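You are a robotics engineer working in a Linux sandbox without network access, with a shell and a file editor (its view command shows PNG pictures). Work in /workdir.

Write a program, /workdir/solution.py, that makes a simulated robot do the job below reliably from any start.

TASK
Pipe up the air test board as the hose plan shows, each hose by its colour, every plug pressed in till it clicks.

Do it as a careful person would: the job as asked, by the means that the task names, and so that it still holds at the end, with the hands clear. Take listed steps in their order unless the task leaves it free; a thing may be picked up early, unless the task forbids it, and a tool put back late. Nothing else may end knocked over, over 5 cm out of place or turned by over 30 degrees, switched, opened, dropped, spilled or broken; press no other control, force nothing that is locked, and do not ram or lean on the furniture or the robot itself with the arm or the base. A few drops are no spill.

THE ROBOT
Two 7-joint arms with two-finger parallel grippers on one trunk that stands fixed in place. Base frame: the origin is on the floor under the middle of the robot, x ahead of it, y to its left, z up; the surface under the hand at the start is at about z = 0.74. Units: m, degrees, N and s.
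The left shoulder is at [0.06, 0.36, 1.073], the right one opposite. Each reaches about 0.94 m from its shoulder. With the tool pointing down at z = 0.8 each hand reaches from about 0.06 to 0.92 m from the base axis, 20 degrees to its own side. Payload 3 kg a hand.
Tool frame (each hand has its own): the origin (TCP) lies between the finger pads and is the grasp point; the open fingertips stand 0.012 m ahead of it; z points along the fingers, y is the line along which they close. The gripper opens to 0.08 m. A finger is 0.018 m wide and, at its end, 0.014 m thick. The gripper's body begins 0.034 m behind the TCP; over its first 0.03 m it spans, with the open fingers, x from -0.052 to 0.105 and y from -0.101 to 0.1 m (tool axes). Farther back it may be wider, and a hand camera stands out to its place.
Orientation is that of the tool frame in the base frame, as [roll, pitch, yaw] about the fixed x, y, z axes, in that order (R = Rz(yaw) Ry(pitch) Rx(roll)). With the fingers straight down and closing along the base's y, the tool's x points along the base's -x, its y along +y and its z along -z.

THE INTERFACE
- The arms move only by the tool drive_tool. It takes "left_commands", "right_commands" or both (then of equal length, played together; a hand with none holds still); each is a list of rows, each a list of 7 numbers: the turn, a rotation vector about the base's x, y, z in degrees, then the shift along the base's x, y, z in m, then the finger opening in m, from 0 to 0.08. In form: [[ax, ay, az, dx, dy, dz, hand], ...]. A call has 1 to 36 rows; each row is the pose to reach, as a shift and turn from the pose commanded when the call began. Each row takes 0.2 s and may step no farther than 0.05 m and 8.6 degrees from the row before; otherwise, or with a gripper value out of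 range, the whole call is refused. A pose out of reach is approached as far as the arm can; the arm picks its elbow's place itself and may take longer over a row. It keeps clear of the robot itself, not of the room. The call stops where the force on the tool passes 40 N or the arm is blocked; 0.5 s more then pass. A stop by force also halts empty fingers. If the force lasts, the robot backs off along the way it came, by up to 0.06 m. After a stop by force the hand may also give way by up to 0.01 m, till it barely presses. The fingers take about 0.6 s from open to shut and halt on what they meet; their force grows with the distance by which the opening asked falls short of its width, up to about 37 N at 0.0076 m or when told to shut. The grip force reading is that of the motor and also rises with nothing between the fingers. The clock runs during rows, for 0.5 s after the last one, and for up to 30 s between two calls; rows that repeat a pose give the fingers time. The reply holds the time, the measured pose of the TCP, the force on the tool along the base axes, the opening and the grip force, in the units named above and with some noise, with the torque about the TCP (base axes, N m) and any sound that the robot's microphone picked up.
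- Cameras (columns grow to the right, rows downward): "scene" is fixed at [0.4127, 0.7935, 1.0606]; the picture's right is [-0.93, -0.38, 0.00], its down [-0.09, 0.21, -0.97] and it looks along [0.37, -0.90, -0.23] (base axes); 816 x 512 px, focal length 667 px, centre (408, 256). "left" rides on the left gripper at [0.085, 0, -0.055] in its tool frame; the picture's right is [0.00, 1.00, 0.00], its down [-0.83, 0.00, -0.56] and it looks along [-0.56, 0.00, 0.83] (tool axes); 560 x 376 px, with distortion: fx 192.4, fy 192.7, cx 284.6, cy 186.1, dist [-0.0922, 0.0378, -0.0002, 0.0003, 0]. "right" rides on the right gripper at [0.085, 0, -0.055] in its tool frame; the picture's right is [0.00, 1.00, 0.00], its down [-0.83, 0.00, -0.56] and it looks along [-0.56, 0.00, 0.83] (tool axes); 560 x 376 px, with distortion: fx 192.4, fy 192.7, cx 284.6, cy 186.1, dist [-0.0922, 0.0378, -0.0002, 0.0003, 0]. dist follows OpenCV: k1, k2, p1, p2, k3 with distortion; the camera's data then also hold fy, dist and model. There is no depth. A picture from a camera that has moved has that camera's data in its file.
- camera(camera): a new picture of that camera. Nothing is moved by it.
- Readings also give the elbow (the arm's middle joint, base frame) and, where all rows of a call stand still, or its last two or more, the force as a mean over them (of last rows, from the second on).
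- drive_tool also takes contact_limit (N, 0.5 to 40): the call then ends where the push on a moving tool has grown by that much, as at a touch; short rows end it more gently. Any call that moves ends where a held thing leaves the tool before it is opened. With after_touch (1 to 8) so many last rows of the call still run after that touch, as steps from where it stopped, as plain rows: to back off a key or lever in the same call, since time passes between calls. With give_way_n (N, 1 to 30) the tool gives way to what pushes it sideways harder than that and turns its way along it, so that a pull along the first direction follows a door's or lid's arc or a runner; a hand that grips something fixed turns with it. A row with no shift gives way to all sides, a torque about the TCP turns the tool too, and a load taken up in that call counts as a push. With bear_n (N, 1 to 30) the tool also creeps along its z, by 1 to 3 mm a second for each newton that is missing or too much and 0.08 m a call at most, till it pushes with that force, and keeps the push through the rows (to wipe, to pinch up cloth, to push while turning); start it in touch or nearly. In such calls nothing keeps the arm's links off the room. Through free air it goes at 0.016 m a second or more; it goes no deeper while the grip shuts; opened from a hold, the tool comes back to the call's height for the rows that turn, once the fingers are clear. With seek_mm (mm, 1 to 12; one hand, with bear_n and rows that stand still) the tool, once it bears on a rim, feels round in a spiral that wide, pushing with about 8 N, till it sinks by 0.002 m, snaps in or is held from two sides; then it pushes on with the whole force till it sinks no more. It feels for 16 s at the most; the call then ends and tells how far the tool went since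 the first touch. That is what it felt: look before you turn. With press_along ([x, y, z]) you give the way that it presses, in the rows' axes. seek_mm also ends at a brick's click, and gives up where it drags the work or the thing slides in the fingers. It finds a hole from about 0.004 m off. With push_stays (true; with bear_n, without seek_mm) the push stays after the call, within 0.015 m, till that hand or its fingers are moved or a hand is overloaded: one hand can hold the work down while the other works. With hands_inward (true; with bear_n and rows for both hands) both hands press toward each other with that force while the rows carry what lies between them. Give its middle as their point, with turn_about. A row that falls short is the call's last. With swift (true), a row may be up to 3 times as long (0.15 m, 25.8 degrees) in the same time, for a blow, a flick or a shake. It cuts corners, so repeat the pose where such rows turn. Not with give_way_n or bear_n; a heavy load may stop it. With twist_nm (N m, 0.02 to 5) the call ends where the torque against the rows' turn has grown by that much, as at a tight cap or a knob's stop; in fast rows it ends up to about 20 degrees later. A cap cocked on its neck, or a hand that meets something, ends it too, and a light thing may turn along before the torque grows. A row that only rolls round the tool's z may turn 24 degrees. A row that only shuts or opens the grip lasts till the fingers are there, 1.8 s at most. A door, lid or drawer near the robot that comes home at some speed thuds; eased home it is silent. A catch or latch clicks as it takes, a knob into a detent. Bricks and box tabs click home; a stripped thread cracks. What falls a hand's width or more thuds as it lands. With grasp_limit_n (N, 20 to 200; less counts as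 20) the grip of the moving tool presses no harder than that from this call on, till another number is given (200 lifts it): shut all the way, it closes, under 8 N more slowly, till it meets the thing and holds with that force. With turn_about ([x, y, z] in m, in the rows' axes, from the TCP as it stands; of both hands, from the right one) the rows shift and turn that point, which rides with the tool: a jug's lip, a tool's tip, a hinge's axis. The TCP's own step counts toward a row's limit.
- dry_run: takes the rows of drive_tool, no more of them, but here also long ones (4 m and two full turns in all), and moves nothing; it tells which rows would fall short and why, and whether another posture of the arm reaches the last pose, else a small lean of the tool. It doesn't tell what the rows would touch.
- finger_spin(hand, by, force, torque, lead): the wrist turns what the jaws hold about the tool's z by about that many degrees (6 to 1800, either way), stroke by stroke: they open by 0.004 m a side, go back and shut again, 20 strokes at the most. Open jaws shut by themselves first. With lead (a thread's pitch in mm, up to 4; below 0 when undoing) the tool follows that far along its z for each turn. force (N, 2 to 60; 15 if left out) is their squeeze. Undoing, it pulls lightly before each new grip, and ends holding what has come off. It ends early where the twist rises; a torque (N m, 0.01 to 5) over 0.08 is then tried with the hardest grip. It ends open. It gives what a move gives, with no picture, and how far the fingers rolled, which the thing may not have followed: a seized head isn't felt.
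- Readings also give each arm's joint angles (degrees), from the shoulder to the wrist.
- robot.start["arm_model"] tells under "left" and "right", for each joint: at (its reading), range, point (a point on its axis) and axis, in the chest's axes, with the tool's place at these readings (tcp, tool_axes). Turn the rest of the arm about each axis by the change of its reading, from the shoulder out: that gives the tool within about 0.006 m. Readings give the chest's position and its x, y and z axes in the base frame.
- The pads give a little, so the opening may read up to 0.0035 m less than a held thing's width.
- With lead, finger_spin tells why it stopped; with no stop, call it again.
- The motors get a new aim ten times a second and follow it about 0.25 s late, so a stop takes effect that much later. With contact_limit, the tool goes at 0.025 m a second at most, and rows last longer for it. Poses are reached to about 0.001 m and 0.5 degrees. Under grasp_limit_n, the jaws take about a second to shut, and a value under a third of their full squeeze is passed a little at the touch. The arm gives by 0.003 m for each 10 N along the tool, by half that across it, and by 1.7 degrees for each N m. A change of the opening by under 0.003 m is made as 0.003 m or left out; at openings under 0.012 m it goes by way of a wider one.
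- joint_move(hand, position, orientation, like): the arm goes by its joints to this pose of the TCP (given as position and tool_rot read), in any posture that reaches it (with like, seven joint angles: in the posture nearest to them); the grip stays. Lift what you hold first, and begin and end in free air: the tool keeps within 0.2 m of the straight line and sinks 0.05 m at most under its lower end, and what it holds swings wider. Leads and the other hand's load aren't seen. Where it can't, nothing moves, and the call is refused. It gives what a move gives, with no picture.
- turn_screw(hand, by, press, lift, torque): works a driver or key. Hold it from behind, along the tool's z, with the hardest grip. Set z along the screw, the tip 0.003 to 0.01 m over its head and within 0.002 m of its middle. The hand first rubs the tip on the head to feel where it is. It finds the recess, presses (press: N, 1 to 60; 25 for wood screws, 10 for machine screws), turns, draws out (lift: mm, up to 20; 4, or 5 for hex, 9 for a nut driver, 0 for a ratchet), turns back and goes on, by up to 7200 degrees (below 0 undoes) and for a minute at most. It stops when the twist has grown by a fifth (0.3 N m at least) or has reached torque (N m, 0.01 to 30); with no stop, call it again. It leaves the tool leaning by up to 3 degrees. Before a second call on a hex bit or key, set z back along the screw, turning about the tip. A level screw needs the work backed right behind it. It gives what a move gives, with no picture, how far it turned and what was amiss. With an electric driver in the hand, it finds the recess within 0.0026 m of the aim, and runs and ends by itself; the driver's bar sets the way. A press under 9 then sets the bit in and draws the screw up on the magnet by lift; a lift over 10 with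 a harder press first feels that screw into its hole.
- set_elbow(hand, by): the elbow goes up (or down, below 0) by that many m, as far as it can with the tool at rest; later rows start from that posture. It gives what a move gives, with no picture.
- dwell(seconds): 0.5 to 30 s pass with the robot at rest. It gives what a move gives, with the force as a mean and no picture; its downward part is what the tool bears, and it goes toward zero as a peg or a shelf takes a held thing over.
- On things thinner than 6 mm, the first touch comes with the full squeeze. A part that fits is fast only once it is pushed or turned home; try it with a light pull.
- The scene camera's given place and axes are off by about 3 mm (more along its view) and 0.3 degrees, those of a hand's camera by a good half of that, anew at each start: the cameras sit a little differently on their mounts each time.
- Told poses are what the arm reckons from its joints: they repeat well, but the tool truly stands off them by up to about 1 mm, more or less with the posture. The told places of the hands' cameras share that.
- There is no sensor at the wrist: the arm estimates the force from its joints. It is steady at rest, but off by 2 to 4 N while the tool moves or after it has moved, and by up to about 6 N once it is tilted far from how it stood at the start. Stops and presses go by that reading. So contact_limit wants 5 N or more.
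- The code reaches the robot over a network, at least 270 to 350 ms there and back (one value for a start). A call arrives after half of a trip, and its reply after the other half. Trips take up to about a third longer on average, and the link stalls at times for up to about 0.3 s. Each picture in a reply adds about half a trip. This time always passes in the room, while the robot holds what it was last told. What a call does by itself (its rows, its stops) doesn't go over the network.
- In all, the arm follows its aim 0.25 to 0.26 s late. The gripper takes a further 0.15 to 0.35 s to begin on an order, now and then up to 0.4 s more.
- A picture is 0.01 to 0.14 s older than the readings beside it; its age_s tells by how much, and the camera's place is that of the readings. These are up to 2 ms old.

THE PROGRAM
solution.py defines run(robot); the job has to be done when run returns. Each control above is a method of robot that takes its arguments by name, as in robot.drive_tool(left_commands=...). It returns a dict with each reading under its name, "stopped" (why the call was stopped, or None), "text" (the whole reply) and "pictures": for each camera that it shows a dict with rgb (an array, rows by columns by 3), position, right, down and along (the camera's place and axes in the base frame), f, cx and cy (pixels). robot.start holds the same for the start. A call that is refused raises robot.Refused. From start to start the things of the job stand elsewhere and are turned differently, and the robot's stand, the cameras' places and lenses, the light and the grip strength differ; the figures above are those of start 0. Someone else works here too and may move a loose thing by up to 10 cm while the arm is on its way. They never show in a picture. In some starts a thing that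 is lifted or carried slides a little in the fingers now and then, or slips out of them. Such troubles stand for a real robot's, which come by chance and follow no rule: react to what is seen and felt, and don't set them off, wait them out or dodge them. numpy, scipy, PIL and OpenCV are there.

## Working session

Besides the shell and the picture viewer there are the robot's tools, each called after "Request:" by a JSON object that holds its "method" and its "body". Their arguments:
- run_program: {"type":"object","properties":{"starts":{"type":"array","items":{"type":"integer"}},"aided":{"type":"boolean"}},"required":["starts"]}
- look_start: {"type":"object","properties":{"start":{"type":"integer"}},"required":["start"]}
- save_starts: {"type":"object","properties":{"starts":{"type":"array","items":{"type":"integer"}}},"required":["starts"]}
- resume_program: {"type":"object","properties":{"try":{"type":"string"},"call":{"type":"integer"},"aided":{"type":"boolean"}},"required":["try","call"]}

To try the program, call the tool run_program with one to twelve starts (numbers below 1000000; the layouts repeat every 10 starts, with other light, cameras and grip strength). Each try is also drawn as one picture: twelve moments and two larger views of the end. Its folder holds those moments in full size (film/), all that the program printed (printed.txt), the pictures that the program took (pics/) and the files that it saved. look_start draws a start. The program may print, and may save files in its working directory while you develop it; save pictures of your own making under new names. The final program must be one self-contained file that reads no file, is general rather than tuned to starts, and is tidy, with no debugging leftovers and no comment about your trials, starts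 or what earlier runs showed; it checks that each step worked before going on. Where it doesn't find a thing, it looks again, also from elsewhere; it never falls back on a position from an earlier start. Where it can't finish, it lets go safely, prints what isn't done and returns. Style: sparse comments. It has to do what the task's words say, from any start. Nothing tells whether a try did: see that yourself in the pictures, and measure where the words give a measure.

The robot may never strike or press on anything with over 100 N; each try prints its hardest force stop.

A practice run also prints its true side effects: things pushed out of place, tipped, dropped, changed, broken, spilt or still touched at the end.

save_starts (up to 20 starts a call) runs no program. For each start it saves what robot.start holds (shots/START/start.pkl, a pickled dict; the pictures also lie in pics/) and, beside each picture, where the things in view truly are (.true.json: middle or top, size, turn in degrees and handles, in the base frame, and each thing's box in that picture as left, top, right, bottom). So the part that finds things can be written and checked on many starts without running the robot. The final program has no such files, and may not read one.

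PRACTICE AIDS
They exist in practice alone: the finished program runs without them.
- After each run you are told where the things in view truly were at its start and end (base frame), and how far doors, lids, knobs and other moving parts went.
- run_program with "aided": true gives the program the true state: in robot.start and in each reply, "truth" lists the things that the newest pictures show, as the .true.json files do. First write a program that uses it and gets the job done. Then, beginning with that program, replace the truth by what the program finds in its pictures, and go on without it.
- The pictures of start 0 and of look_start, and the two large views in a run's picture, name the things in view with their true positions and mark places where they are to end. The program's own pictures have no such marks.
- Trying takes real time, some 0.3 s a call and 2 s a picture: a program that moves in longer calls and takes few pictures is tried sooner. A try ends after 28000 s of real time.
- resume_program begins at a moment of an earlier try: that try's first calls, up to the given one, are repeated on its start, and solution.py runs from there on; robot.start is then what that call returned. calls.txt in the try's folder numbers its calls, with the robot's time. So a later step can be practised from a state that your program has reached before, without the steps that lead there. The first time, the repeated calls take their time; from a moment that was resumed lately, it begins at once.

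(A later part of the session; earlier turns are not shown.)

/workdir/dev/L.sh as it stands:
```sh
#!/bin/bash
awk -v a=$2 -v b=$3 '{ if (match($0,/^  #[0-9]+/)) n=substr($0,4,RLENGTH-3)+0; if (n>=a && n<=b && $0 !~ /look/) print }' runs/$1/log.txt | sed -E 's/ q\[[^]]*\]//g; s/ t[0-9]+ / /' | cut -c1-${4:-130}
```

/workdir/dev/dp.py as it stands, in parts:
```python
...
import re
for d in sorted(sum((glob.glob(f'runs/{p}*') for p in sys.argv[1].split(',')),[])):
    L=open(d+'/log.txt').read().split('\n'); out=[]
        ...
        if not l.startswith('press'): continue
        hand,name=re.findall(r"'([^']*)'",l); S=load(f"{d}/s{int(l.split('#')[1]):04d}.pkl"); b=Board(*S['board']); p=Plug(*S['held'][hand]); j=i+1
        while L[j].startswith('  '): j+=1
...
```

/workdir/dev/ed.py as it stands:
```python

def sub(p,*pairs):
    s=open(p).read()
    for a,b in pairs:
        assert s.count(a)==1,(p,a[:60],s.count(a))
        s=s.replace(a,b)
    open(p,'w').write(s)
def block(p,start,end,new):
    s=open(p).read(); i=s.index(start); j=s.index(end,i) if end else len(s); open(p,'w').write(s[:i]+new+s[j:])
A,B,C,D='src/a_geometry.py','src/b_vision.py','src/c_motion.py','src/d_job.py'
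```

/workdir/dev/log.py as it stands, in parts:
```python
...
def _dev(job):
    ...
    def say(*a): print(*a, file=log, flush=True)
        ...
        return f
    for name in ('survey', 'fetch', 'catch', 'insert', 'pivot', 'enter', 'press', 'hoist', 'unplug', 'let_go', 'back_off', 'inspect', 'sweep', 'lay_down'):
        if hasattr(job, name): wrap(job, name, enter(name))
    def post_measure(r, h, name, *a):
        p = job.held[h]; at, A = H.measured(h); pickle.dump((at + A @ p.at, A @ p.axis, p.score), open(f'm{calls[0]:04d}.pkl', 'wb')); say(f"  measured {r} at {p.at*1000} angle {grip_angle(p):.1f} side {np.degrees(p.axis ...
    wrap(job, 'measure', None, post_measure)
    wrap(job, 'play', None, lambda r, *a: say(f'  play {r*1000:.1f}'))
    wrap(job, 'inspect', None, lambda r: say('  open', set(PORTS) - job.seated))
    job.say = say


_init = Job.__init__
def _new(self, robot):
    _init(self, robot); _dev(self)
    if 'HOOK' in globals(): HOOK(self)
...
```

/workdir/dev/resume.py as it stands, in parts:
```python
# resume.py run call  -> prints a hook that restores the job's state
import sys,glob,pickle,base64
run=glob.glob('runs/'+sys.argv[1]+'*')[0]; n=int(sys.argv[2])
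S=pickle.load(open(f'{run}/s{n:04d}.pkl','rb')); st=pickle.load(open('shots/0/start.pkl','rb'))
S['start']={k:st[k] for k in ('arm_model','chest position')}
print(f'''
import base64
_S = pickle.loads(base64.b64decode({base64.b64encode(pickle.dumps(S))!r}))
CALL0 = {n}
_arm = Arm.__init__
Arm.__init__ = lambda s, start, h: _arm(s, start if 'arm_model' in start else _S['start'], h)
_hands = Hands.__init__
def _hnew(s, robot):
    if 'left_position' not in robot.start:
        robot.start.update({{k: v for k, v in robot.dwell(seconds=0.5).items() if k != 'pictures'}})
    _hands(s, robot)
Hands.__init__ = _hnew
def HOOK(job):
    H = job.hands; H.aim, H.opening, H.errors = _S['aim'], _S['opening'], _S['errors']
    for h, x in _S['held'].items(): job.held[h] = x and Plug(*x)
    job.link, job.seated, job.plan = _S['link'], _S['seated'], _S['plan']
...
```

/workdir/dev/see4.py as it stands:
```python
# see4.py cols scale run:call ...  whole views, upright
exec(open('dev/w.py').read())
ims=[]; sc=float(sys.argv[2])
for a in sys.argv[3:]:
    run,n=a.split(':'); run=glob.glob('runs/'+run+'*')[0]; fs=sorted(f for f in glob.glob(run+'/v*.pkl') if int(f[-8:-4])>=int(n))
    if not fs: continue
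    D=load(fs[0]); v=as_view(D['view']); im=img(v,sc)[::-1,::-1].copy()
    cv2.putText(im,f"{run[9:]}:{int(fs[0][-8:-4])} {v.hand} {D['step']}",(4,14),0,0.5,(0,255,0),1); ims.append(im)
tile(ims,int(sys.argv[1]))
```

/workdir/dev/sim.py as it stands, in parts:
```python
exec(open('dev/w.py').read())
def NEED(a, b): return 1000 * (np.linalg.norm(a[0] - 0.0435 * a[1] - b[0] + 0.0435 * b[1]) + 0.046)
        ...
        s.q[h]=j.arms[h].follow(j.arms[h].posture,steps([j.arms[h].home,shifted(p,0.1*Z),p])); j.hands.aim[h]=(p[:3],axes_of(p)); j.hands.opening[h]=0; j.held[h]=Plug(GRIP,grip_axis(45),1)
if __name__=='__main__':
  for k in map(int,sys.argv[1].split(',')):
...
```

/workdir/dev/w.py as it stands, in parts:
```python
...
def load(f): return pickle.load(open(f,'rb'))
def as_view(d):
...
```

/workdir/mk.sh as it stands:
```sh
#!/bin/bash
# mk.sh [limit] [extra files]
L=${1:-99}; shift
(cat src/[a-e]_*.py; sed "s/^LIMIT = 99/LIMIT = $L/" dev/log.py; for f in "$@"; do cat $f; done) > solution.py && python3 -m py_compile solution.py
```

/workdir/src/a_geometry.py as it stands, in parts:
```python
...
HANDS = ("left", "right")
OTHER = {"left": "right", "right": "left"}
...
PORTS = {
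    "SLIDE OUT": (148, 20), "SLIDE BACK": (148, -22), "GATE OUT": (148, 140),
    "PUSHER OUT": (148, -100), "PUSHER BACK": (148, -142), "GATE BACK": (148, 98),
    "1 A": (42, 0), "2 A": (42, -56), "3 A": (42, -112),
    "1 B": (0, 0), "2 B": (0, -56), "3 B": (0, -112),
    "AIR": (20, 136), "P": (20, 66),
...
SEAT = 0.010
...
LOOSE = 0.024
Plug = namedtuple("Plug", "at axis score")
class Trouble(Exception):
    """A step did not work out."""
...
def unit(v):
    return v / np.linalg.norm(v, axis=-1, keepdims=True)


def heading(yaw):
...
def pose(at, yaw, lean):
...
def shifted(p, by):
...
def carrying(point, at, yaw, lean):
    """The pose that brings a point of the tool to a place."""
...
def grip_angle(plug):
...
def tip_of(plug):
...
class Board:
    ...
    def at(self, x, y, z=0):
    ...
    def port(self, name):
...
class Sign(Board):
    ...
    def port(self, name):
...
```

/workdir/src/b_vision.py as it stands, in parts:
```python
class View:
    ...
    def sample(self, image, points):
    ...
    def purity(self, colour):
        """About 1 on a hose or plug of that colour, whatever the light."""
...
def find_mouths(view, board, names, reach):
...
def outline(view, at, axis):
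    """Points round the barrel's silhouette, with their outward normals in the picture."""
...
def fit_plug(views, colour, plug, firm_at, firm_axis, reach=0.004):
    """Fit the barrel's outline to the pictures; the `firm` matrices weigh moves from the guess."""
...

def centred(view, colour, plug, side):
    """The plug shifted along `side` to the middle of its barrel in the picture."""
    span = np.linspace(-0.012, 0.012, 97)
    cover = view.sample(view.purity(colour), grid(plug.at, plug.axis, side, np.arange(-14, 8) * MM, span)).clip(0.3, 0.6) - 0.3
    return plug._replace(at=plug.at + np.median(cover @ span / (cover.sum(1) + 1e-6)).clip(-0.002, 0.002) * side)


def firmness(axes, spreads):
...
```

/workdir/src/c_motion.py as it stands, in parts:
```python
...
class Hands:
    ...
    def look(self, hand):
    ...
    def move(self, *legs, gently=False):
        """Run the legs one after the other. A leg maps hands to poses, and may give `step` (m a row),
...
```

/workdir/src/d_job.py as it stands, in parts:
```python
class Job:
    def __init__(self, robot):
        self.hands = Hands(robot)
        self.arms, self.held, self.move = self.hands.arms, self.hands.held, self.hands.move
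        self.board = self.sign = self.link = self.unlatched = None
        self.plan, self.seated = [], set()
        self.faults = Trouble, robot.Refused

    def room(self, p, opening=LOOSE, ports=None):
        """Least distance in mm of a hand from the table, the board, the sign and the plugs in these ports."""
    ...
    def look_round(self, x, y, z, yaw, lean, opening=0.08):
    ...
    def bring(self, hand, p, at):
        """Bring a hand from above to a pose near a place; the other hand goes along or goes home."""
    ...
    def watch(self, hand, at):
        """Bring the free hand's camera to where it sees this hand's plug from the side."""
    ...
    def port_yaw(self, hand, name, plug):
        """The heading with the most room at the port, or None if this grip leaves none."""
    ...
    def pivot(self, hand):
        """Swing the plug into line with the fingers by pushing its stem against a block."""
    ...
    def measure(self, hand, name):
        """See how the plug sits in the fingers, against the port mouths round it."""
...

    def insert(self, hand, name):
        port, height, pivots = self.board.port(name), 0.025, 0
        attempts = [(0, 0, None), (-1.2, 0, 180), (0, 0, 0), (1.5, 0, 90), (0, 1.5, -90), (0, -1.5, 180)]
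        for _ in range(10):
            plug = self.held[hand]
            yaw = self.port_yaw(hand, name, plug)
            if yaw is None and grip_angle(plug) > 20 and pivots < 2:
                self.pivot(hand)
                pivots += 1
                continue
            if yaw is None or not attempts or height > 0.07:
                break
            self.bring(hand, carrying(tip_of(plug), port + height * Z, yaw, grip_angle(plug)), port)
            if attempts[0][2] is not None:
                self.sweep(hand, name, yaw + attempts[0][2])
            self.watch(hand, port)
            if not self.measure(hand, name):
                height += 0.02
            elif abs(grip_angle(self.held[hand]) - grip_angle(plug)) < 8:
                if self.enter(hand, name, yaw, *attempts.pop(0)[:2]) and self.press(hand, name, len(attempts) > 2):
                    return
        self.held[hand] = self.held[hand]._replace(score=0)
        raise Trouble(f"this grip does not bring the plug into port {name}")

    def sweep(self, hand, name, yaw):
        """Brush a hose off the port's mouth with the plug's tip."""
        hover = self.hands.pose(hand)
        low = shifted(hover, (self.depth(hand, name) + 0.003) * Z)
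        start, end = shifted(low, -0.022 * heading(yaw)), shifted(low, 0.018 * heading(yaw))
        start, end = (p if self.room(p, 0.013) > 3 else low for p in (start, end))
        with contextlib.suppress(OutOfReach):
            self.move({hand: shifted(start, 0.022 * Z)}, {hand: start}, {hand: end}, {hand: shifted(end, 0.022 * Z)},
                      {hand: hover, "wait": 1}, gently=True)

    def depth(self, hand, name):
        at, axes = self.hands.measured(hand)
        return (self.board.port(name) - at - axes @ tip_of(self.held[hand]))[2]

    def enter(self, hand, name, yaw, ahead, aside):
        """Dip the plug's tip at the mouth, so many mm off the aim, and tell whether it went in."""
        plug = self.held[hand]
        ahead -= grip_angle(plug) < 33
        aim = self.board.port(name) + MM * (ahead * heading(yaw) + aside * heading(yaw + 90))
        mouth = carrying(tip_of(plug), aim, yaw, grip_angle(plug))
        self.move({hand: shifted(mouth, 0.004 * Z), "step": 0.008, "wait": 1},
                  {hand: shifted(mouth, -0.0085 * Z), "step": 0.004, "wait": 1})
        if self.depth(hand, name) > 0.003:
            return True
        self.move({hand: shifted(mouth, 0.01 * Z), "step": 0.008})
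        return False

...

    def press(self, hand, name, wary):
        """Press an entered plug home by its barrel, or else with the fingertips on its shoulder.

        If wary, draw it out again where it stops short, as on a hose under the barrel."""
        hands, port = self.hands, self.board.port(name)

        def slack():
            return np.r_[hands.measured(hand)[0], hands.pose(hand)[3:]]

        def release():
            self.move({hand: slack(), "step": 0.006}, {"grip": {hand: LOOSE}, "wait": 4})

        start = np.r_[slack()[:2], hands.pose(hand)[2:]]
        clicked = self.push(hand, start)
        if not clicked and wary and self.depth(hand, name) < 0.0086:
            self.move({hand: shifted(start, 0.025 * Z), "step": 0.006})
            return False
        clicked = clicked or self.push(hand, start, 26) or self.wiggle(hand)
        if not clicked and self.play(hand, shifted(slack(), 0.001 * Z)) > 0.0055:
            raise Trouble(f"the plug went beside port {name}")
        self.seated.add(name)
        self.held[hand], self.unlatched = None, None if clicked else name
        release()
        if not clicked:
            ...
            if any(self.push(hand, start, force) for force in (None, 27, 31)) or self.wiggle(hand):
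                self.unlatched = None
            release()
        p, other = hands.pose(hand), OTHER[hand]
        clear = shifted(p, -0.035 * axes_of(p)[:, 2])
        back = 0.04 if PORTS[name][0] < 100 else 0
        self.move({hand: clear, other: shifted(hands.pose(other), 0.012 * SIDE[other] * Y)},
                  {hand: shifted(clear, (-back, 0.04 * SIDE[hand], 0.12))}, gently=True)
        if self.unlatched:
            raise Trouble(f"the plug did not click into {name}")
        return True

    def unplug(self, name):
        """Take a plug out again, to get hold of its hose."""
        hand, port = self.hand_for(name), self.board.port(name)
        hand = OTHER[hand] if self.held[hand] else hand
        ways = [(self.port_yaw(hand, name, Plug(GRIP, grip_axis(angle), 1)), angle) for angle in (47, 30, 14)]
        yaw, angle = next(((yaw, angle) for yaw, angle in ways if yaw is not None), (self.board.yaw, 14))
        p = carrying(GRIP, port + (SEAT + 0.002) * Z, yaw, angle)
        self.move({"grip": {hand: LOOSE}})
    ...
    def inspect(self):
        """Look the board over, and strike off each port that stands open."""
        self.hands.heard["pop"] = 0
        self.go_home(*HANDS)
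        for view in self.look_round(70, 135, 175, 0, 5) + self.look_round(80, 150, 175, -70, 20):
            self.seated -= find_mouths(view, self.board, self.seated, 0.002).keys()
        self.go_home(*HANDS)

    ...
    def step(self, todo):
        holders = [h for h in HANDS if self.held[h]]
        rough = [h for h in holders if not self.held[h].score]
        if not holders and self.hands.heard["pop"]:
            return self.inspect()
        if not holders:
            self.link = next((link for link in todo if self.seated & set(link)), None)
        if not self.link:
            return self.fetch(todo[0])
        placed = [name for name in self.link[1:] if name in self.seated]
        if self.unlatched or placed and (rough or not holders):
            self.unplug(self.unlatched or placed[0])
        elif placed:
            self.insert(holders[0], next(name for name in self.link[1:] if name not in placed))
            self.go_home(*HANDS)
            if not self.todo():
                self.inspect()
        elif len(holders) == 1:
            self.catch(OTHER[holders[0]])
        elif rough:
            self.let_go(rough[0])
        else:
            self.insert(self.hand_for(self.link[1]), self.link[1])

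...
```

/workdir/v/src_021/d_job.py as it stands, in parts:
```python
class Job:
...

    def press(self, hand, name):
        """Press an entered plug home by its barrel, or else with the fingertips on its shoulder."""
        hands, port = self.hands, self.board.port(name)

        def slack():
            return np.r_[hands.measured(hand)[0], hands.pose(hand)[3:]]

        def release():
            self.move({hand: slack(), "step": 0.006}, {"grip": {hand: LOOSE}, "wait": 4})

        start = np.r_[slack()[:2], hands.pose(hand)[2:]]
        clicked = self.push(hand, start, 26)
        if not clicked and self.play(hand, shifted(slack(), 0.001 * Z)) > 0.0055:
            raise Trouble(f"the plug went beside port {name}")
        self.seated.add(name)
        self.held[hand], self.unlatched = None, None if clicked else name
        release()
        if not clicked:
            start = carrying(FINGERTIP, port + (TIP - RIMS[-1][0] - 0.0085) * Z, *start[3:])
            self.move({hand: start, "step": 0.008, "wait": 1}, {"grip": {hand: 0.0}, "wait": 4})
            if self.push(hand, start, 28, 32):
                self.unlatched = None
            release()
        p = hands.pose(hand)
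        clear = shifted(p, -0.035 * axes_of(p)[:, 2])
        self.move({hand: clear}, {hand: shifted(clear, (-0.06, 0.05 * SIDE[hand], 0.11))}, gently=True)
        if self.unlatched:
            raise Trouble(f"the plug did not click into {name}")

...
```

View /workdir/v/a.png

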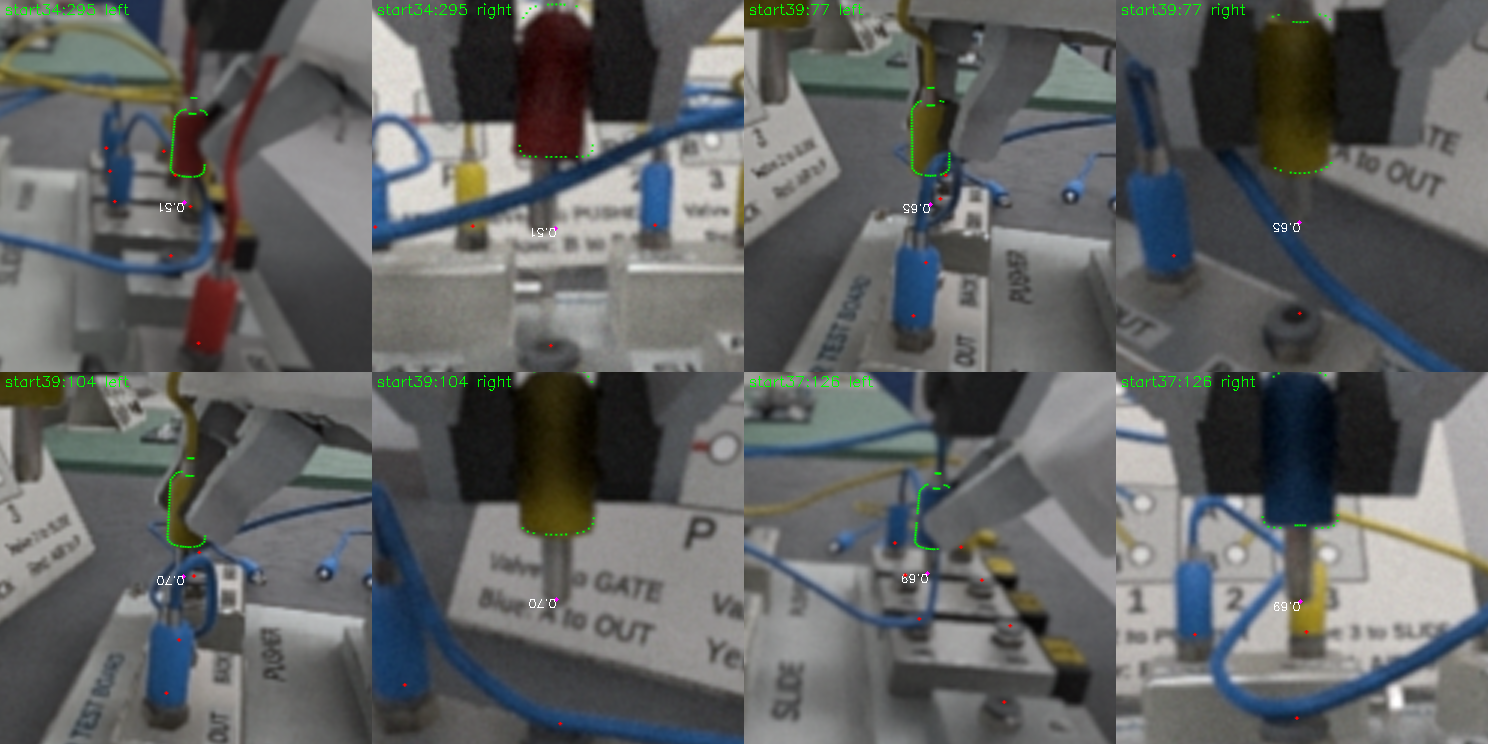

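```bash
cd /workdir; grep -n "^insert\|^pivot\|^enter" runs/023_start37/log.txt | sed -n 11,16p;  grep -n "^insert\|^pivot\|^enter" runs/023_start39/log.txt | sed -n 6,10p; grep "^insert.*'P'\|^enter.*'P'" runs/023_start34/log.txt; grep "'2 B'" runs/023_start39/log.txt
python3 - <<'E'
exec(open('dev/ed.py').read())
block(D,'    def sweep(self, hand','    def depth(','''    def sweep(self, hand, name, radius):
        """Circle the plug's tip just over the mouth, to brush slack hoses away from under the barrel."""
        now = {h: self.hands.pose(h) for h in HANDS}
        down = (self.depth(hand, name) + 0.002) * Z
        shifts = [down]
        for yaw in range(0, 406, 45):
            ways = [down + r * heading(yaw) for r in np.arange(radius, 0, -0.003)]
            shifts.append(next((way for way in ways if self.room(shifted(now[hand], way), 0.013) > 3), down))
        self.move(*[{**{h: shifted(p, way) for h, p in now.items()}, "step": 0.008} for way in (*shifts, down)], {**now, "wait": 1})

''')
sub(D,('''            if attempts[0][2] is not None:
                self.sweep(hand, name, yaw + attempts[0][2])
''',''))
E
cat > v/t.py <<'E'

def _work(self):
    hand, name = HAND, NAME; port = self.board.port(name)
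    plug = self.held[hand]; yaw = self.hands.pose(hand)[3]
    for r in (0.015, 0.024):
        self.sweep(hand, name, r); self.measure(hand, name)
    print(self.enter(hand, name, yaw, 0, 0)); self.measure(hand, name) if 0 else 0
    _rel = self.move
    def mv(*legs, **k):
        _rel(*legs, **k)
        if legs[-1].get('grip') == {hand: LOOSE}: [self.hands.look(h) for h in HANDS]
    self.move = mv
    print(self.press(hand, name, True))
Job.work = _work
E
python3 dev/resume.py 023_start37 126 > v/hook.py; (echo "HAND, NAME = 'right', '1 A'"; cat v/t.py) >> v/hook.py; ./mk.sh 99 v/hook.py
```

```text
141:insert ['left', 'GATE OUT'] after #112
147:enter ['left', 'GATE OUT'] after #116
153:insert ['right', '1 A'] after #120
161:enter ['right', '1 A'] after #126
192:insert ['right', '1 A'] after #151
198:enter ['right', '1 A'] after #155
88:insert ['right', 'SLIDE BACK'] after #71
89:pivot ['right'] after #71
97:enter ['right', 'SLIDE BACK'] after #77
127:insert ['right', 'SLIDE BACK'] after #101
132:enter ['right', 'SLIDE BACK'] after #104
insert ['right', 'P'] after #283
enter ['right', 'P'] after #289
enter ['right', 'P'] after #295
insert ['right', 'P'] after #320
enter ['right', 'P'] after #324
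enter ['right', 'P'] after #330
insert ['left', '2 B'] after #241
enter ['left', '2 B'] after #246
press ['left', '2 B'] after #247
sweep ['left', '2 B'] after #250
enter ['left', '2 B'] after #253
press ['left', '2 B'] after #254
```

Request:
{"method": "resume_program", "body": {"try": "023_start37", "call": 126}}

```text
start 37: the program ran to its end; ended at 398 s after 11 calls; force stops 0; side effects: ab blue5 a is still touched; picture: runs/024_start37/film.png
truly, at the start (base frame, m): blue air hose middle [0.67, 0.375, 0.743]; blue hose plug middle [0.667, 0.274, 0.747], turned 10.0 degrees; blue hose plug middle [0.705, 0.281, 0.747], turned -171.0 degrees; blue air hose middle [0.673, -0.294, 0.745]; blue hose plug middle [0.699, -0.197, 0.747], turned 153.0 degrees; blue hose plug middle [0.735, -0.211, 0.747], turned 155.0 degrees; blue air hose middle [0.811, -0.295, 0.743]; blue hose plug middle [0.828, -0.195, 0.747], turned -20.0 degrees; blue hose plug middle [0.864, -0.208, 0.747], turned 159.0 degrees; yellow air hose middle [0.665, -0.315, 0.745]; yellow hose plug middle [0.595, -0.245, 0.747], turned 32.0 degrees; yellow hose plug middle [0.621, -0.223, 0.747], turned 18.0 degrees; yellow air hose middle [0.775, 0.417, 0.743]; yellow hose plug middle [0.759, 0.317, 0.747], turned 4.0 degrees; yellow hose plug middle [0.797, 0.318, 0.747], turned -179.0 degrees; yellow air hose middle [0.869, 0.391, 0.743]
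truly, at the end (base frame, m): blue air hose middle [0.747, 0.019, 0.821]; blue hose plug middle [0.706, -0.066, 0.808], turned -88.0 degrees; blue hose plug middle [0.812, 0.066, 0.808], turned 148.0 degrees; blue air hose middle [0.673, -0.294, 0.745]; blue hose plug middle [0.699, -0.197, 0.747], turned 153.0 degrees; blue hose plug middle [0.735, -0.211, 0.747], turned 155.0 degrees; blue air hose middle [0.798, 0.087, 0.872]; blue hose plug middle [0.702, 0.047, 0.856], turned -6.0 degrees; blue hose plug middle [0.812, 0.186, 0.808], turned -70.0 degrees; yellow air hose middle [0.665, -0.315, 0.745]; yellow hose plug middle [0.595, -0.245, 0.747], turned 32.0 degrees; yellow hose plug middle [0.621, -0.223, 0.747], turned 18.0 degrees; yellow air hose middle [0.772, -0.047, 0.833]; yellow hose plug middle [0.812, 0.024, 0.808], turned -152.0 degrees; yellow hose plug middle [0.664, -0.066, 0.808], turned -124.0 degrees; yellow air hose middle [0.869, 0.391, 0.743]
False
False
```

```bash
cd /workdir; dev/L.sh 024_start37 126 150 200 | sed -E 's/need[0-9]+ //; s/ +/ /g; s/ l \[[^]]*\] y[^ ]* l[^ ]* F\[[^]]*\] w[0-9.]+//'; rm -f v/a.png; ls runs/024_start37/m*; python3 dev/see2.py 4 3 62 024_start37:129 024_start37:132
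```

```text
 #127 gap32 room10 r [697.3 47.4 853.3] y-10 l45 F[0 0 1] w12.5 
 measured True at [-1.1 -0.7 13.9] angle 44.9 side 0.1 tip [15.5 -0.7 30.5] score 0.53
sweep ['right', '1 A'] after #129
 #130 gap32 room4 r [706.6 55.6 831.8] y-10 l45 F[0 0 0] w12.9 
 #131 gap32 room23 r [697.3 46.8 853.3] y-10 l45 F[ 2 0 -1] w12.9 
 measured True at [-3. -0.2 15.5] angle 40.8 side -0.0 tip [12.3 -0.2 33.3] score 0.51
enter ['right', '1 A'] after #133
 #134 gap34 room19 r [694.9 47.5 830.5] y-10 l41 F[-1 -4 18] w12.9 
 #135 gap36 room22 r [694.4 48.2 840.2] y-10 l41 F[ 1 0 -1] w12.9 
press ['right', '1 A'] after #135
 #136 gap39 room20 r [692.4 46.7 830.2] y-10 l41 F[ 0 0 12] w12.9 
 #137 gap29 room24 r [694.4 48.5 865.3] y-10 l41 F[ 0 0 -1] w12.9 
runs/024_start37/m0129.pkl
runs/024_start37/m0133.pklTraceback (most recent call last):
  File "/workdir/dev/see2.py", line 5, in <module>
    run,n=a.split(':'); run=glob.glob('runs/'+run+'*')[0]; p=Plug(*load(f'{run}/m{int(n):04d}.pkl'))
                                                                   ~~~~^^^^^^^^^^^^^^^^^^^^^^^^^^^^
  File "<string>", line 4, in load
FileNotFoundError: [Errno 2] No such file or directory: 'runs/024_start37/m0132.pkl'
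```

View /workdir/v/a.png

```text
The path /workdir/v/a.png does not exist. Please provide a valid path.
```

```bash
cd /workdir; for d in runs/019* runs/02*; do echo $d $(stat -c '%y' $d/calls.txt | cut -c12-19) $(stat -c '%y' $d/log.txt | cut -c12-19) $(tail -1 $d/calls.txt); done; nproc; rm -f v/a.png; python3 dev/see2.py 4 3 62 024_start37:129 024_start37:133
```

```text
runs/019_start0 00:00:00 01:47:43 103 219.4 s drive_tool
runs/019_start2 00:00:00 02:05:22 315 749.4 s drive_tool
runs/019_start4 00:00:00 02:05:00 317 757.4 s joint_move
runs/020_start10 00:00:00 02:51:52 419 1062.3 s joint_move
runs/020_start11 00:00:00 02:43:14 322 796.5 s joint_move
runs/020_start13 00:00:00 02:34:37 207 533.2 s drive_tool
runs/020_start15 00:00:00 02:39:16 258 659.3 s drive_tool
runs/020_start16 00:00:00 02:28:32 139 334.6 s drive_tool
runs/020_start17 00:00:00 02:47:58 397 948.9 s drive_tool
runs/020_start18 00:00:00 02:39:21 277 601.9 s drive_tool
runs/020_start19 00:00:00 02:38:34 277 671.4 s drive_tool
runs/021_start23 00:00:00 03:36:19 284 850.2 s drive_tool
runs/021_start26 00:00:00 03:44:19 381 1142.5 s joint_move
runs/021_start27 00:00:00 03:47:37 373 1083.5 s drive_tool
runs/021_start28 00:00:00 03:41:20 343 1012.8 s joint_move
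runs/022_start0 00:00:00 16 47.7 s set_elbow
runs/023_start33 00:00:00 04:32:01 310 927.1 s drive_tool
runs/023_start34 00:00:00 04:35:47 344 1060.3 s drive_tool
runs/023_start37 00:00:00 04:32:35 334 968.8 s drive_tool
runs/023_start39 00:00:00 04:39:31 371 1072.8 s drive_tool
runs/024_start37 00:00:00 05:03:05 137 397.5 s drive_tool
2stat: cannot statx 'runs/022_start0/log.txt': No such file or directory
```

View /workdir/v/a.png

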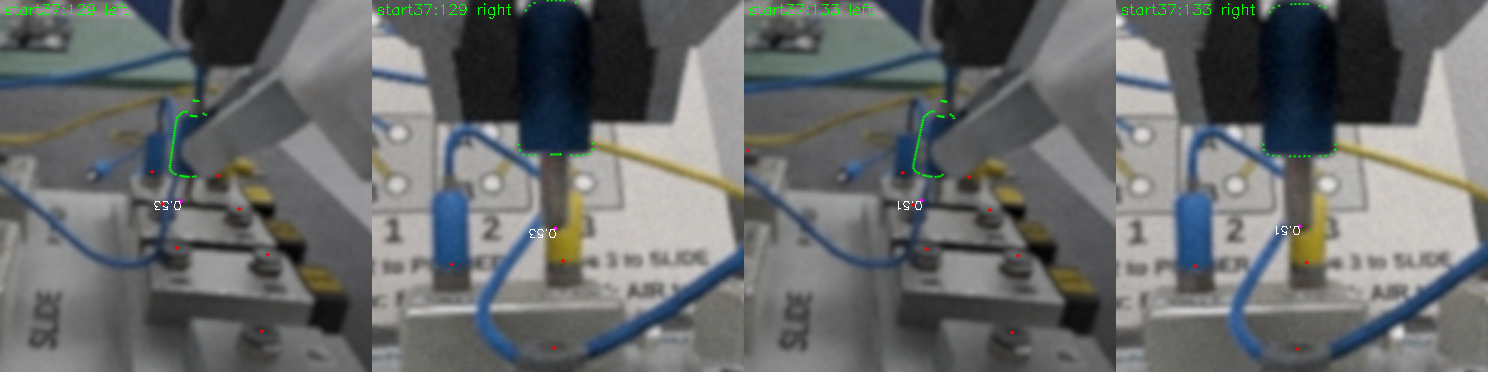

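```bash
cd /workdir; cat > dev/ms.py <<'E'
# ms.py runs : per-view scores and clutter of every measure
exec(open('dev/w.py').read())
import re
def clutter(v,colour,p):
    pts,n=outline(v,p.at,p.axis)
    if len(pts)<8: return 1,0
    across=unit(np.cross(p.axis,v.at-p.at)); side=(pts-p.at)@across; k=np.abs(side)>0.005
    out=pts[k][None]+np.sign(side[k])[None,:,None]*across*np.array([0.002,0.0035,0.005])[:,None,None]
    return np.mean(v.sample(v.purity(colour),out).max(0)>0.4),len(pts)
def cases(pre):
    for d in sorted(sum((glob.glob(f'runs/{p}*') for p in pre.split(',')),[])):
        L=open(d+'/log.txt').read().split('\n')
        for i,l in enumerate(L):
            if not l.startswith('  measured'): continue
            n=int(L[i-1].split()[0][1:]); Ds=[load(f'{d}/v{k:04d}.pkl') for k in (n-1,n)]
            hand,name=re.findall(r"'([^']*)'",next(x for x in L[i::-1] if x.startswith('insert')))
            ok='-' if not L[i+1].startswith('enter') else 'ok' if L[i+3].startswith('press') else 'NO'
            yield d,n,hand,name,ok,Ds,Plug(*load(f'{d}/m{n:04d}.pkl'))
if __name__=='__main__':
    R=[]
    for d,n,hand,name,ok,Ds,p in cases(sys.argv[1]):
        vs=[as_view(D['view']) for D in Ds]; c=Ds[0]['link'][0]; own=HANDS.index(hand); hard=np.eye(3)*1e6
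        sc=[fit_plug([v],c,p,hard,hard).score for v in (vs[own],vs[1-own])]; cl,npts=clutter(vs[1-own],c,p)
        R.append((ok,sc[0],sc[1],cl))
        if ok!='ok' or cl>0.3: print(f"{d[5:]}:{n} {name:11} {ok:2} own{sc[0]:.2f} side{sc[1]:.2f} clutter{cl:.2f} n{npts}")
    for lo,hi in ((0,.1),(.1,.3),(.3,.5),(.5,1.1)):
        r=[x for x in R if lo<=x[3]<hi]; print(lo,hi,Counter(x[0] for x in r),np.mean([x[1:3] for x in r],0))
E
python3 dev/ms.py 021,023,024
```

```text
021_start23:44 1 A         NO own0.59 side0.86 clutter0.00 n51
021_start23:89 2 A         ok own0.52 side0.65 clutter0.63 n52
021_start23:132 3 A         ok own0.71 side0.57 clutter0.71 n54
021_start23:214 2 B         ok own0.89 side0.64 clutter0.60 n53
021_start26:76 PUSHER OUT  ok own0.72 side0.91 clutter0.30 n57
021_start26:85 2 A         ok own0.63 side0.69 clutter0.55 n54
021_start26:116 SLIDE OUT   NO own0.56 side0.69 clutter0.21 n55
021_start26:121 SLIDE OUT   NO own0.65 side0.78 clutter0.09 n54
021_start26:137 3 A         ok own0.75 side0.51 clutter0.48 n57
021_start26:208 PUSHER BACK -  own0.57 side0.29 clutter0.00 n52
021_start26:222 2 B         ok own0.54 side0.64 clutter0.53 n55
021_start26:254 SLIDE BACK  NO own0.19 side0.52 clutter0.12 n54
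021_start26:259 SLIDE BACK  NO own0.54 side0.70 clutter0.15 n56
021_start26:278 3 B         ok own0.41 side0.58 clutter0.37 n53
021_start26:320 2 B         ok own0.56 side0.30 clutter0.35 n57
021_start27:85 2 A         ok own0.21 side0.65 clutter0.59 n57
021_start27:117 GATE BACK   -  own0.68 side0.94 clutter0.00 n17
021_start27:148 GATE BACK   -  own0.00 side0.00 clutter0.00 n17
021_start27:203 2 B         ok own0.69 side0.52 clutter0.59 n55
021_start27:317 SLIDE BACK  -  own0.47 side0.47 clutter0.50 n17
021_start27:322 SLIDE BACK  ok own0.70 side0.41 clutter0.38 n17
021_start28:85 2 A         ok own0.53 side0.72 clutter0.48 n54
021_start28:119 SLIDE OUT   NO own0.62 side0.57 clutter0.21 n54
021_start28:134 3 A         ok own0.73 side0.78 clutter0.68 n54
021_start28:166 GATE BACK   NO own0.62 side0.26 clutter0.00 n57
021_start28:171 GATE BACK   -  own0.50 side0.15 clutter0.00 n54
021_start28:174 GATE BACK   NO own0.45 side0.42 clutter0.00 n55
021_start28:221 PUSHER BACK -  own0.14 side0.00 clutter0.00 n44
021_start28:224 PUSHER BACK NO own0.73 side0.62 clutter0.00 n47
021_start28:239 2 B         ok own0.62 side0.57 clutter0.50 n53
021_start28:272 SLIDE BACK  NO own0.15 side0.49 clutter0.00 n55
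021_start28:288 3 B         ok own0.57 side0.71 clutter0.83 n52
023_start33:75 SLIDE BACK  NO own0.69 side0.48 clutter0.00 n54
023_start33:130 1 A         ok own0.74 side0.80 clutter0.46 n49
023_start33:167 2 A         NO own0.62 side0.28 clutter0.23 n54
023_start33:173 2 A         ok own0.62 side0.37 clutter0.32 n54
023_start33:201 PUSHER BACK NO own0.74 side0.75 clutter0.00 n51
023_start33:216 2 B         ok own0.77 side0.53 clutter0.40 n53
023_start33:258 1 B         ok own0.74 side0.77 clutter0.60 n53
023_start34:124 1 A         ok own0.73 side0.40 clutter0.56 n48
023_start34:190 PUSHER BACK NO own0.39 side0.61 clutter0.04 n49
023_start34:209 2 B         ok own0.62 side0.62 clutter0.40 n53
023_start34:251 1 B         ok own0.54 side0.29 clutter0.62 n52
023_start34:289 P           NO own0.52 side0.47 clutter0.00 n55
023_start34:324 P           NO own0.35 side0.57 clutter0.00 n44
023_start37:126 1 A         ok own0.63 side0.61 clutter0.71 n46
023_start37:155 1 A         ok own0.54 side0.31 clutter0.78 n49
023_start37:200 2 A         ok own0.50 side0.47 clutter0.46 n62
023_start37:280 1 B         ok own0.75 side0.65 clutter0.41 n52
023_start39:123 3 B         NO own0.39 side0.46 clutter0.00 n54
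023_start39:168 1 A         ok own0.34 side0.27 clutter0.56 n49
023_start39:196 PUSHER OUT  -  own0.06 side0.01 clutter0.55 n55
023_start39:208 2 A         ok own0.30 side0.32 clutter0.30 n56
023_start39:246 2 B         ok own0.39 side0.64 clutter0.38 n50
023_start39:253 2 B         ok own0.44 side0.69 clutter0.39 n49
023_start39:295 GATE BACK   ok own0.38 side0.38 clutter1.00 n16
023_start39:304 1 B         ok own0.77 side0.12 clutter0.61 n55
023_start39:342 P           -  own0.07 side0.00 clutter0.85 n50
023_start39:345 P           NO own0.16 side0.78 clutter0.00 n51
023_start39:351 P           NO own0.53 side0.83 clutter0.00 n46Traceback (most recent call last):
  File "/workdir/dev/ms.py", line 16, in cases
    hand,name=re.findall(r"'([^']*)'",next(x for x in L[i::-1] if x.startswith('insert')))
                                      ~~~~^^^^^^^^^^^^^^^^^^^^^^^^^^^^^^^^^^^^^^^^^^^^^^^
StopIteration

The above exception was the direct cause of the following exception:

Traceback (most recent call last):
  File "/workdir/dev/ms.py", line 21, in <module>
    for d,n,hand,name,ok,Ds,p in cases(sys.argv[1]):
                                 ~~~~~^^^^^^^^^^^^^
RuntimeError: generator raised StopIteration
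```

```bash
cd /workdir; cat > dev/hi.py <<'E'
# hi.py runs : fitted heights of the seated plugs in the last inspection
exec(open('dev/w.py').read())
import re
for d in sorted(sum((glob.glob(f'runs/{p}*') for p in sys.argv[1].split(',')),[])):
    Ds=[load(f) for f in sorted(glob.glob(d+'/v*.pkl'))[-4:]]
    if Ds[0]['step']!='inspect': continue
    vs=[as_view(D['view']) for D in Ds]; b=Board(*Ds[0]['board']); out=[]
    for n in PORTS:
        c='red' if n in('AIR','P') else 'blue' if n[-1] in 'AT' else 'yellow'; seat=b.port(n)+SEAT*Z
        firm=firmness(np.eye(3),(0.0005,0.0005,0.004)),firmness(np.eye(3),(0.01,0.01,0.01))
        f=fit_plug(vs,c,Plug(seat+0.0015*Z,-Z,0),*firm,0.003); out.append(f"{n[0]+n.split()[-1][0]}{(f.at[2]-seat[2])*1000:+.1f}/{f.score*10:.0f}")
    print(d[5:],*out)
E
python3 dev/hi.py 021,023; rm -f v/a.png; python3 dev/see4.py 2 1.4 023_start39:365 023_start39:366 023_start39:368 023_start39:369
```

```text
021_start26 SO-0.3/8 SB-0.3/8 GO-0.3/7 PO-0.4/6 PB-0.4/7 GB-0.3/7 1A-0.7/7 2A+0.2/4 3A+0.4/6 1B-0.8/7 2B-0.4/6 3B-0.7/7 AA-0.8/6 PP-0.4/7
021_start27 SO-0.4/6 SB+5.0/7 GO-0.6/8 PO-0.7/9 PB+0.9/9 GB-0.8/7 1A+2.1/4 2A-0.6/7 3A+0.3/9 1B-1.7/6 2B-1.1/9 3B+1.9/0 AA+1.5/0 PP+1.4/0
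021_start28 SO+0.3/5 SB-0.2/6 GO-0.5/8 PO-0.8/7 PB-0.7/7 GB-0.0/8 1A-0.2/7 2A-1.4/6 3A-0.2/6 1B-0.9/8 2B-1.0/7 3B-0.5/6 AA-0.4/7 PP-0.7/7
023_start33 SO-0.8/4 SB-0.6/7 GO-0.7/7 PO-1.0/5 PB-0.5/7 GB-0.8/6 1A-0.8/6 2A-1.2/6 3A+0.1/4 1B-0.9/8 2B-1.0/7 3B-0.6/7 AA-1.0/7 PP-0.7/7
023_start34 SO+0.0/4 SB-0.6/5 GO-0.2/7 PO-0.6/5 PB-0.4/5 GB-0.3/7 1A-0.5/6 2A-0.9/6 3A-0.1/4 1B-0.4/7 2B-0.5/7 3B-0.1/6 AA-0.4/7 PP-0.2/5
023_start37 SO+0.3/7 SB-0.3/4 GO-0.1/8 PO-0.7/8 PB+0.1/6 GB-0.2/9 1A+2.8/6 2A+0.4/6 3A-0.6/6 1B-0.3/8 2B-0.1/6 3B+0.5/5 AA-0.2/7 PP-0.5/6
023_start39 SO-0.7/5 SB+3.2/4 GO-0.7/5 PO-0.6/3 PB-0.2/7 GB-0.6/6 1A-0.4/7 2A-0.6/6 3A+0.2/3 1B-0.7/7 2B-1.3/6 3B-0.7/5 AA-0.4/5 PP-0.5/7<string>:69: RuntimeWarning: invalid value encountered in divide
```

View /workdir/v/a.png

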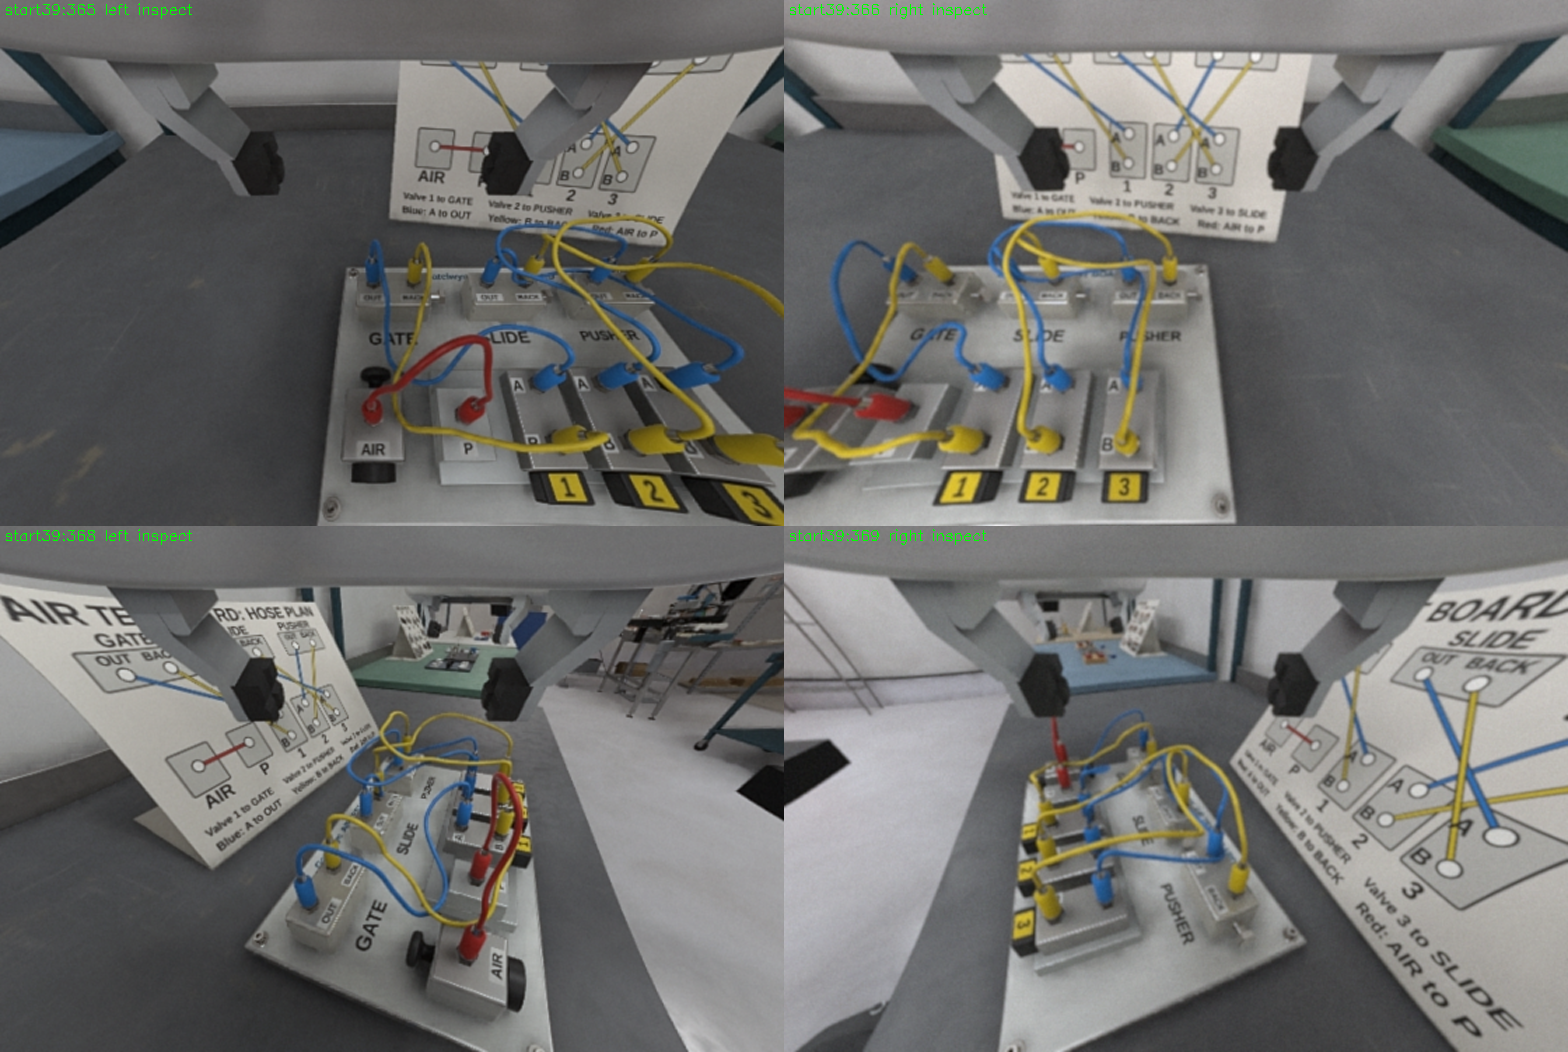

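```bash
cd /workdir; python3 - <<'E'
exec(open('dev/ed.py').read())
sub(A,("return v / np.linalg.norm(v, axis=-1, keepdims=True)","return v / (np.linalg.norm(v, axis=-1, keepdims=True) + 1e-12)"))
sub(B,('''def centred(view''','''def height_over(views, colour, port):
    """How far a plug stands over its seat in this port; 0 if it can't be seen."""
    seat = port + SEAT * Z
    upright = firmness(np.eye(3), (0.0005, 0.0005, 0.004)), firmness(np.eye(3), (0.01, 0.01, 0.01))
    fit = fit_plug(views, colour, Plug(seat + 0.0015 * Z, -Z, 0), *upright, 0.003)
    return (fit.at - seat)[2] if fit.score > 0.25 else 0


def centred(view'''))
block(D,'    def insert(self, hand, name):','    def depth(','''    def insert(self, hand, name):
        port, height, pivots = self.board.port(name), 0.025, 0
        offsets = [(0, 0), (-1, 0), (1.5, 0), (-2.5, 0), (0, 1.5), (0, -1.5), (3, 0)]
        for _ in range(12):
            plug = self.held[hand]
            yaw = self.port_yaw(hand, name, plug)
            if yaw is None and grip_angle(plug) > 20 and pivots < 2:
                self.pivot(hand)
                pivots += 1
                continue
            if yaw is None or not offsets or height > 0.07:
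                break
            hover = port + (height + 0.015 * (len(offsets) % 3 == 2)) * Z
            self.bring(hand, carrying(tip_of(plug), hover, yaw, grip_angle(plug)), port)
            self.watch(hand, port)
            if not self.measure(hand, name):
                height += 0.02
            elif abs(grip_angle(self.held[hand]) - grip_angle(plug)) < 8:
                if self.enter(hand, name, yaw, *offsets.pop(0)) and self.press(hand, name):
                    return
        self.held[hand] = self.held[hand]._replace(score=0)
        raise Trouble(f"this grip does not bring the plug into port {name}")

    def sweep(self, hand, name, centre):
        """Circle the plug's tip just over the mouth, to brush slack hoses from under the barrel."""
        other, tries = OTHER[hand], self.pinches[name]
        radii = np.arange(min(0.027, 0.015 + 0.006 * tries), 0, -0.003)
        shifts = [next((r * heading(yaw) for r in radii if self.room(shifted(centre, r * heading(yaw)), 0.013) > 3), 0 * Z)
                  for yaw in np.arange(0, 406, 45) * (-1) ** tries + 90 * tries]
        waiting = self.hands.pose(other)
        self.move({hand: centre, "step": 0.008},
                  *[{hand: shifted(centre, by), other: shifted(waiting, by), "step": 0.008} for by in (*shifts, 0 * Z)])

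''')
sub(D,('''        self.move({hand: shifted(mouth, 0.004 * Z), "step": 0.008, "wait": 1},
                  {hand: shifted(mouth, -0.0085 * Z), "step": 0.004, "wait": 1})
''','''        if self.seated:
            self.sweep(hand, name, shifted(mouth, 0.0025 * Z))
        self.move({hand: shifted(mouth, 0.004 * Z), "step": 0.008, "wait": 1},
                  {hand: shifted(mouth, -0.0085 * Z), "step": 0.004, "wait": 1})
'''),
('''    def press(self, hand, name, wary):
        """Press an entered plug home by its barrel, or else with the fingertips on its shoulder.

        If wary, draw it out again where it stops short, as on a hose under the barrel."""
''','''    def press(self, hand, name):
        """Press an entered plug home by its barrel, or else with the fingertips on its shoulder.

        Where it stops short, as on a hose under the barrel, draw it out again and return False."""
'''),
('''        if not clicked and wary and self.depth(hand, name) < 0.0086:
''','''        if not clicked and self.pinches[name] < 2 and self.depth(hand, name) < 0.0086:
            self.pinches[name] += 1
'''),
('''            release()
        p, other = hands.pose(hand), OTHER[hand]
''','''            release()
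        self.check_seats([hands.look(h) for h in HANDS], {name})
        p, other = hands.pose(hand), OTHER[hand]
'''),
('''        if self.unlatched:
            raise Trouble(f"the plug did not click into {name}")
        return True
''','''        if self.unlatched:
            self.pinches[name] += 1
            raise Trouble(f"the plug is not home in {name}")
        return True

    def check_seats(self, views, names):
        for colour, *ports in self.plan:
            for name in names.intersection(ports):
                if self.pinches[name] < 4 and height_over(views, colour, self.board.port(name)) > 0.0016:
                    self.unlatched = name
'''),
('''        """Look the board over, and strike off each port that stands open."""''','''        """Look the board over for ports that stand open and plugs that stand high."""'''),
('''        for view in self.look_round(70, 135, 175, 0, 5) + self.look_round(80, 150, 175, -70, 20):
            self.seated -= find_mouths(view, self.board, self.seated, 0.002).keys()
''','''        views = self.look_round(70, 135, 175, 0, 5) + self.look_round(80, 150, 175, -70, 20)
        for view in views:
            self.seated -= find_mouths(view, self.board, self.seated, 0.002).keys()
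        self.check_seats(views, self.seated)
        self.pinches.update({self.unlatched})
'''),
("        self.plan, self.seated = [], set()\n","        self.plan, self.seated, self.pinches = [], set(), Counter()\n"),
("self.link = next((link for link in todo if self.seated & set(link)), None)","self.link = next((link for link in sorted(todo, key=lambda link: self.unlatched not in link) if self.seated & set(link)), None)"))
s=open('dev/log.py').read()
s=s.replace("    job.say = say\n","""    job.say = say
    _ho = height_over
    def ho(views, colour, port):
        r = _ho(views, colour, port); say(f'  height {r*1000:.1f}'); return r
    globals()['height_over'] = ho
""")
open('dev/log.py','w').write(s)
E
cat > v/t.py <<'E'

def _work(self):
    hand, name = HAND, NAME
    sw = self.sweep; n = [0]
    def sweep(*a):
        n[0] += 1
        if n[0] > SKIP: sw(*a)
    self.sweep = sweep
    self.plan = [l for l in self.plan if self.seated & set(l)]
    self.inspect = lambda: 0
    WORK(self)
WORK = Job.work
Job.work = _work
E
python3 dev/resume.py 023_start37 126 > v/hook.py; (echo "HAND, NAME, SKIP = 'right', '1 A', 1"; cat v/t.py) >> v/hook.py; ./mk.sh 99 v/hook.py
```

```text
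(no output)
```

Request:
{"method": "resume_program", "body": {"try": "023_start37", "call": 126}}

```text
start 37: the program ran to its end; ended at 486 s after 46 calls; force stops 0; side effects: none; picture: runs/025_start37/film.png
truly, at the start (base frame, m): blue air hose middle [0.67, 0.375, 0.743]; blue hose plug middle [0.667, 0.274, 0.747], turned 10.0 degrees; blue hose plug middle [0.705, 0.281, 0.747], turned -171.0 degrees; blue air hose middle [0.673, -0.294, 0.745]; blue hose plug middle [0.699, -0.197, 0.747], turned 153.0 degrees; blue hose plug middle [0.735, -0.211, 0.747], turned 155.0 degrees; blue air hose middle [0.811, -0.295, 0.743]; blue hose plug middle [0.828, -0.195, 0.747], turned -20.0 degrees; blue hose plug middle [0.864, -0.208, 0.747], turned 159.0 degrees; yellow air hose middle [0.665, -0.315, 0.745]; yellow hose plug middle [0.595, -0.245, 0.747], turned 32.0 degrees; yellow hose plug middle [0.621, -0.223, 0.747], turned 18.0 degrees; yellow air hose middle [0.775, 0.417, 0.743]; yellow hose plug middle [0.759, 0.317, 0.747], turned 4.0 degrees; yellow hose plug middle [0.797, 0.318, 0.747], turned -179.0 degrees; yellow air hose middle [0.869, 0.391, 0.743]
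truly, at the end (base frame, m): blue air hose middle [0.736, 0.022, 0.824]; blue hose plug middle [0.706, -0.066, 0.808], turned -88.0 degrees; blue hose plug middle [0.812, 0.066, 0.808], turned 148.0 degrees; blue air hose middle [0.673, -0.294, 0.745]; blue hose plug middle [0.699, -0.197, 0.747], turned 153.0 degrees; blue hose plug middle [0.735, -0.211, 0.747], turned 155.0 degrees; blue air hose middle [0.8, 0.086, 0.848]; blue hose plug middle [0.706, 0.046, 0.809], turned -7.0 degrees; blue hose plug middle [0.812, 0.186, 0.808], turned -70.0 degrees; yellow air hose middle [0.665, -0.315, 0.745]; yellow hose plug middle [0.595, -0.245, 0.747], turned 32.0 degrees; yellow hose plug middle [0.621, -0.223, 0.747], turned 18.0 degrees; yellow air hose middle [0.772, -0.047, 0.833]; yellow hose plug middle [0.812, 0.024, 0.808], turned -152.0 degrees; yellow hose plug middle [0.664, -0.066, 0.808], turned -124.0 degrees; yellow air hose middle [0.869, 0.391, 0.743]
Trying again: the plug is not home in 1 A
```

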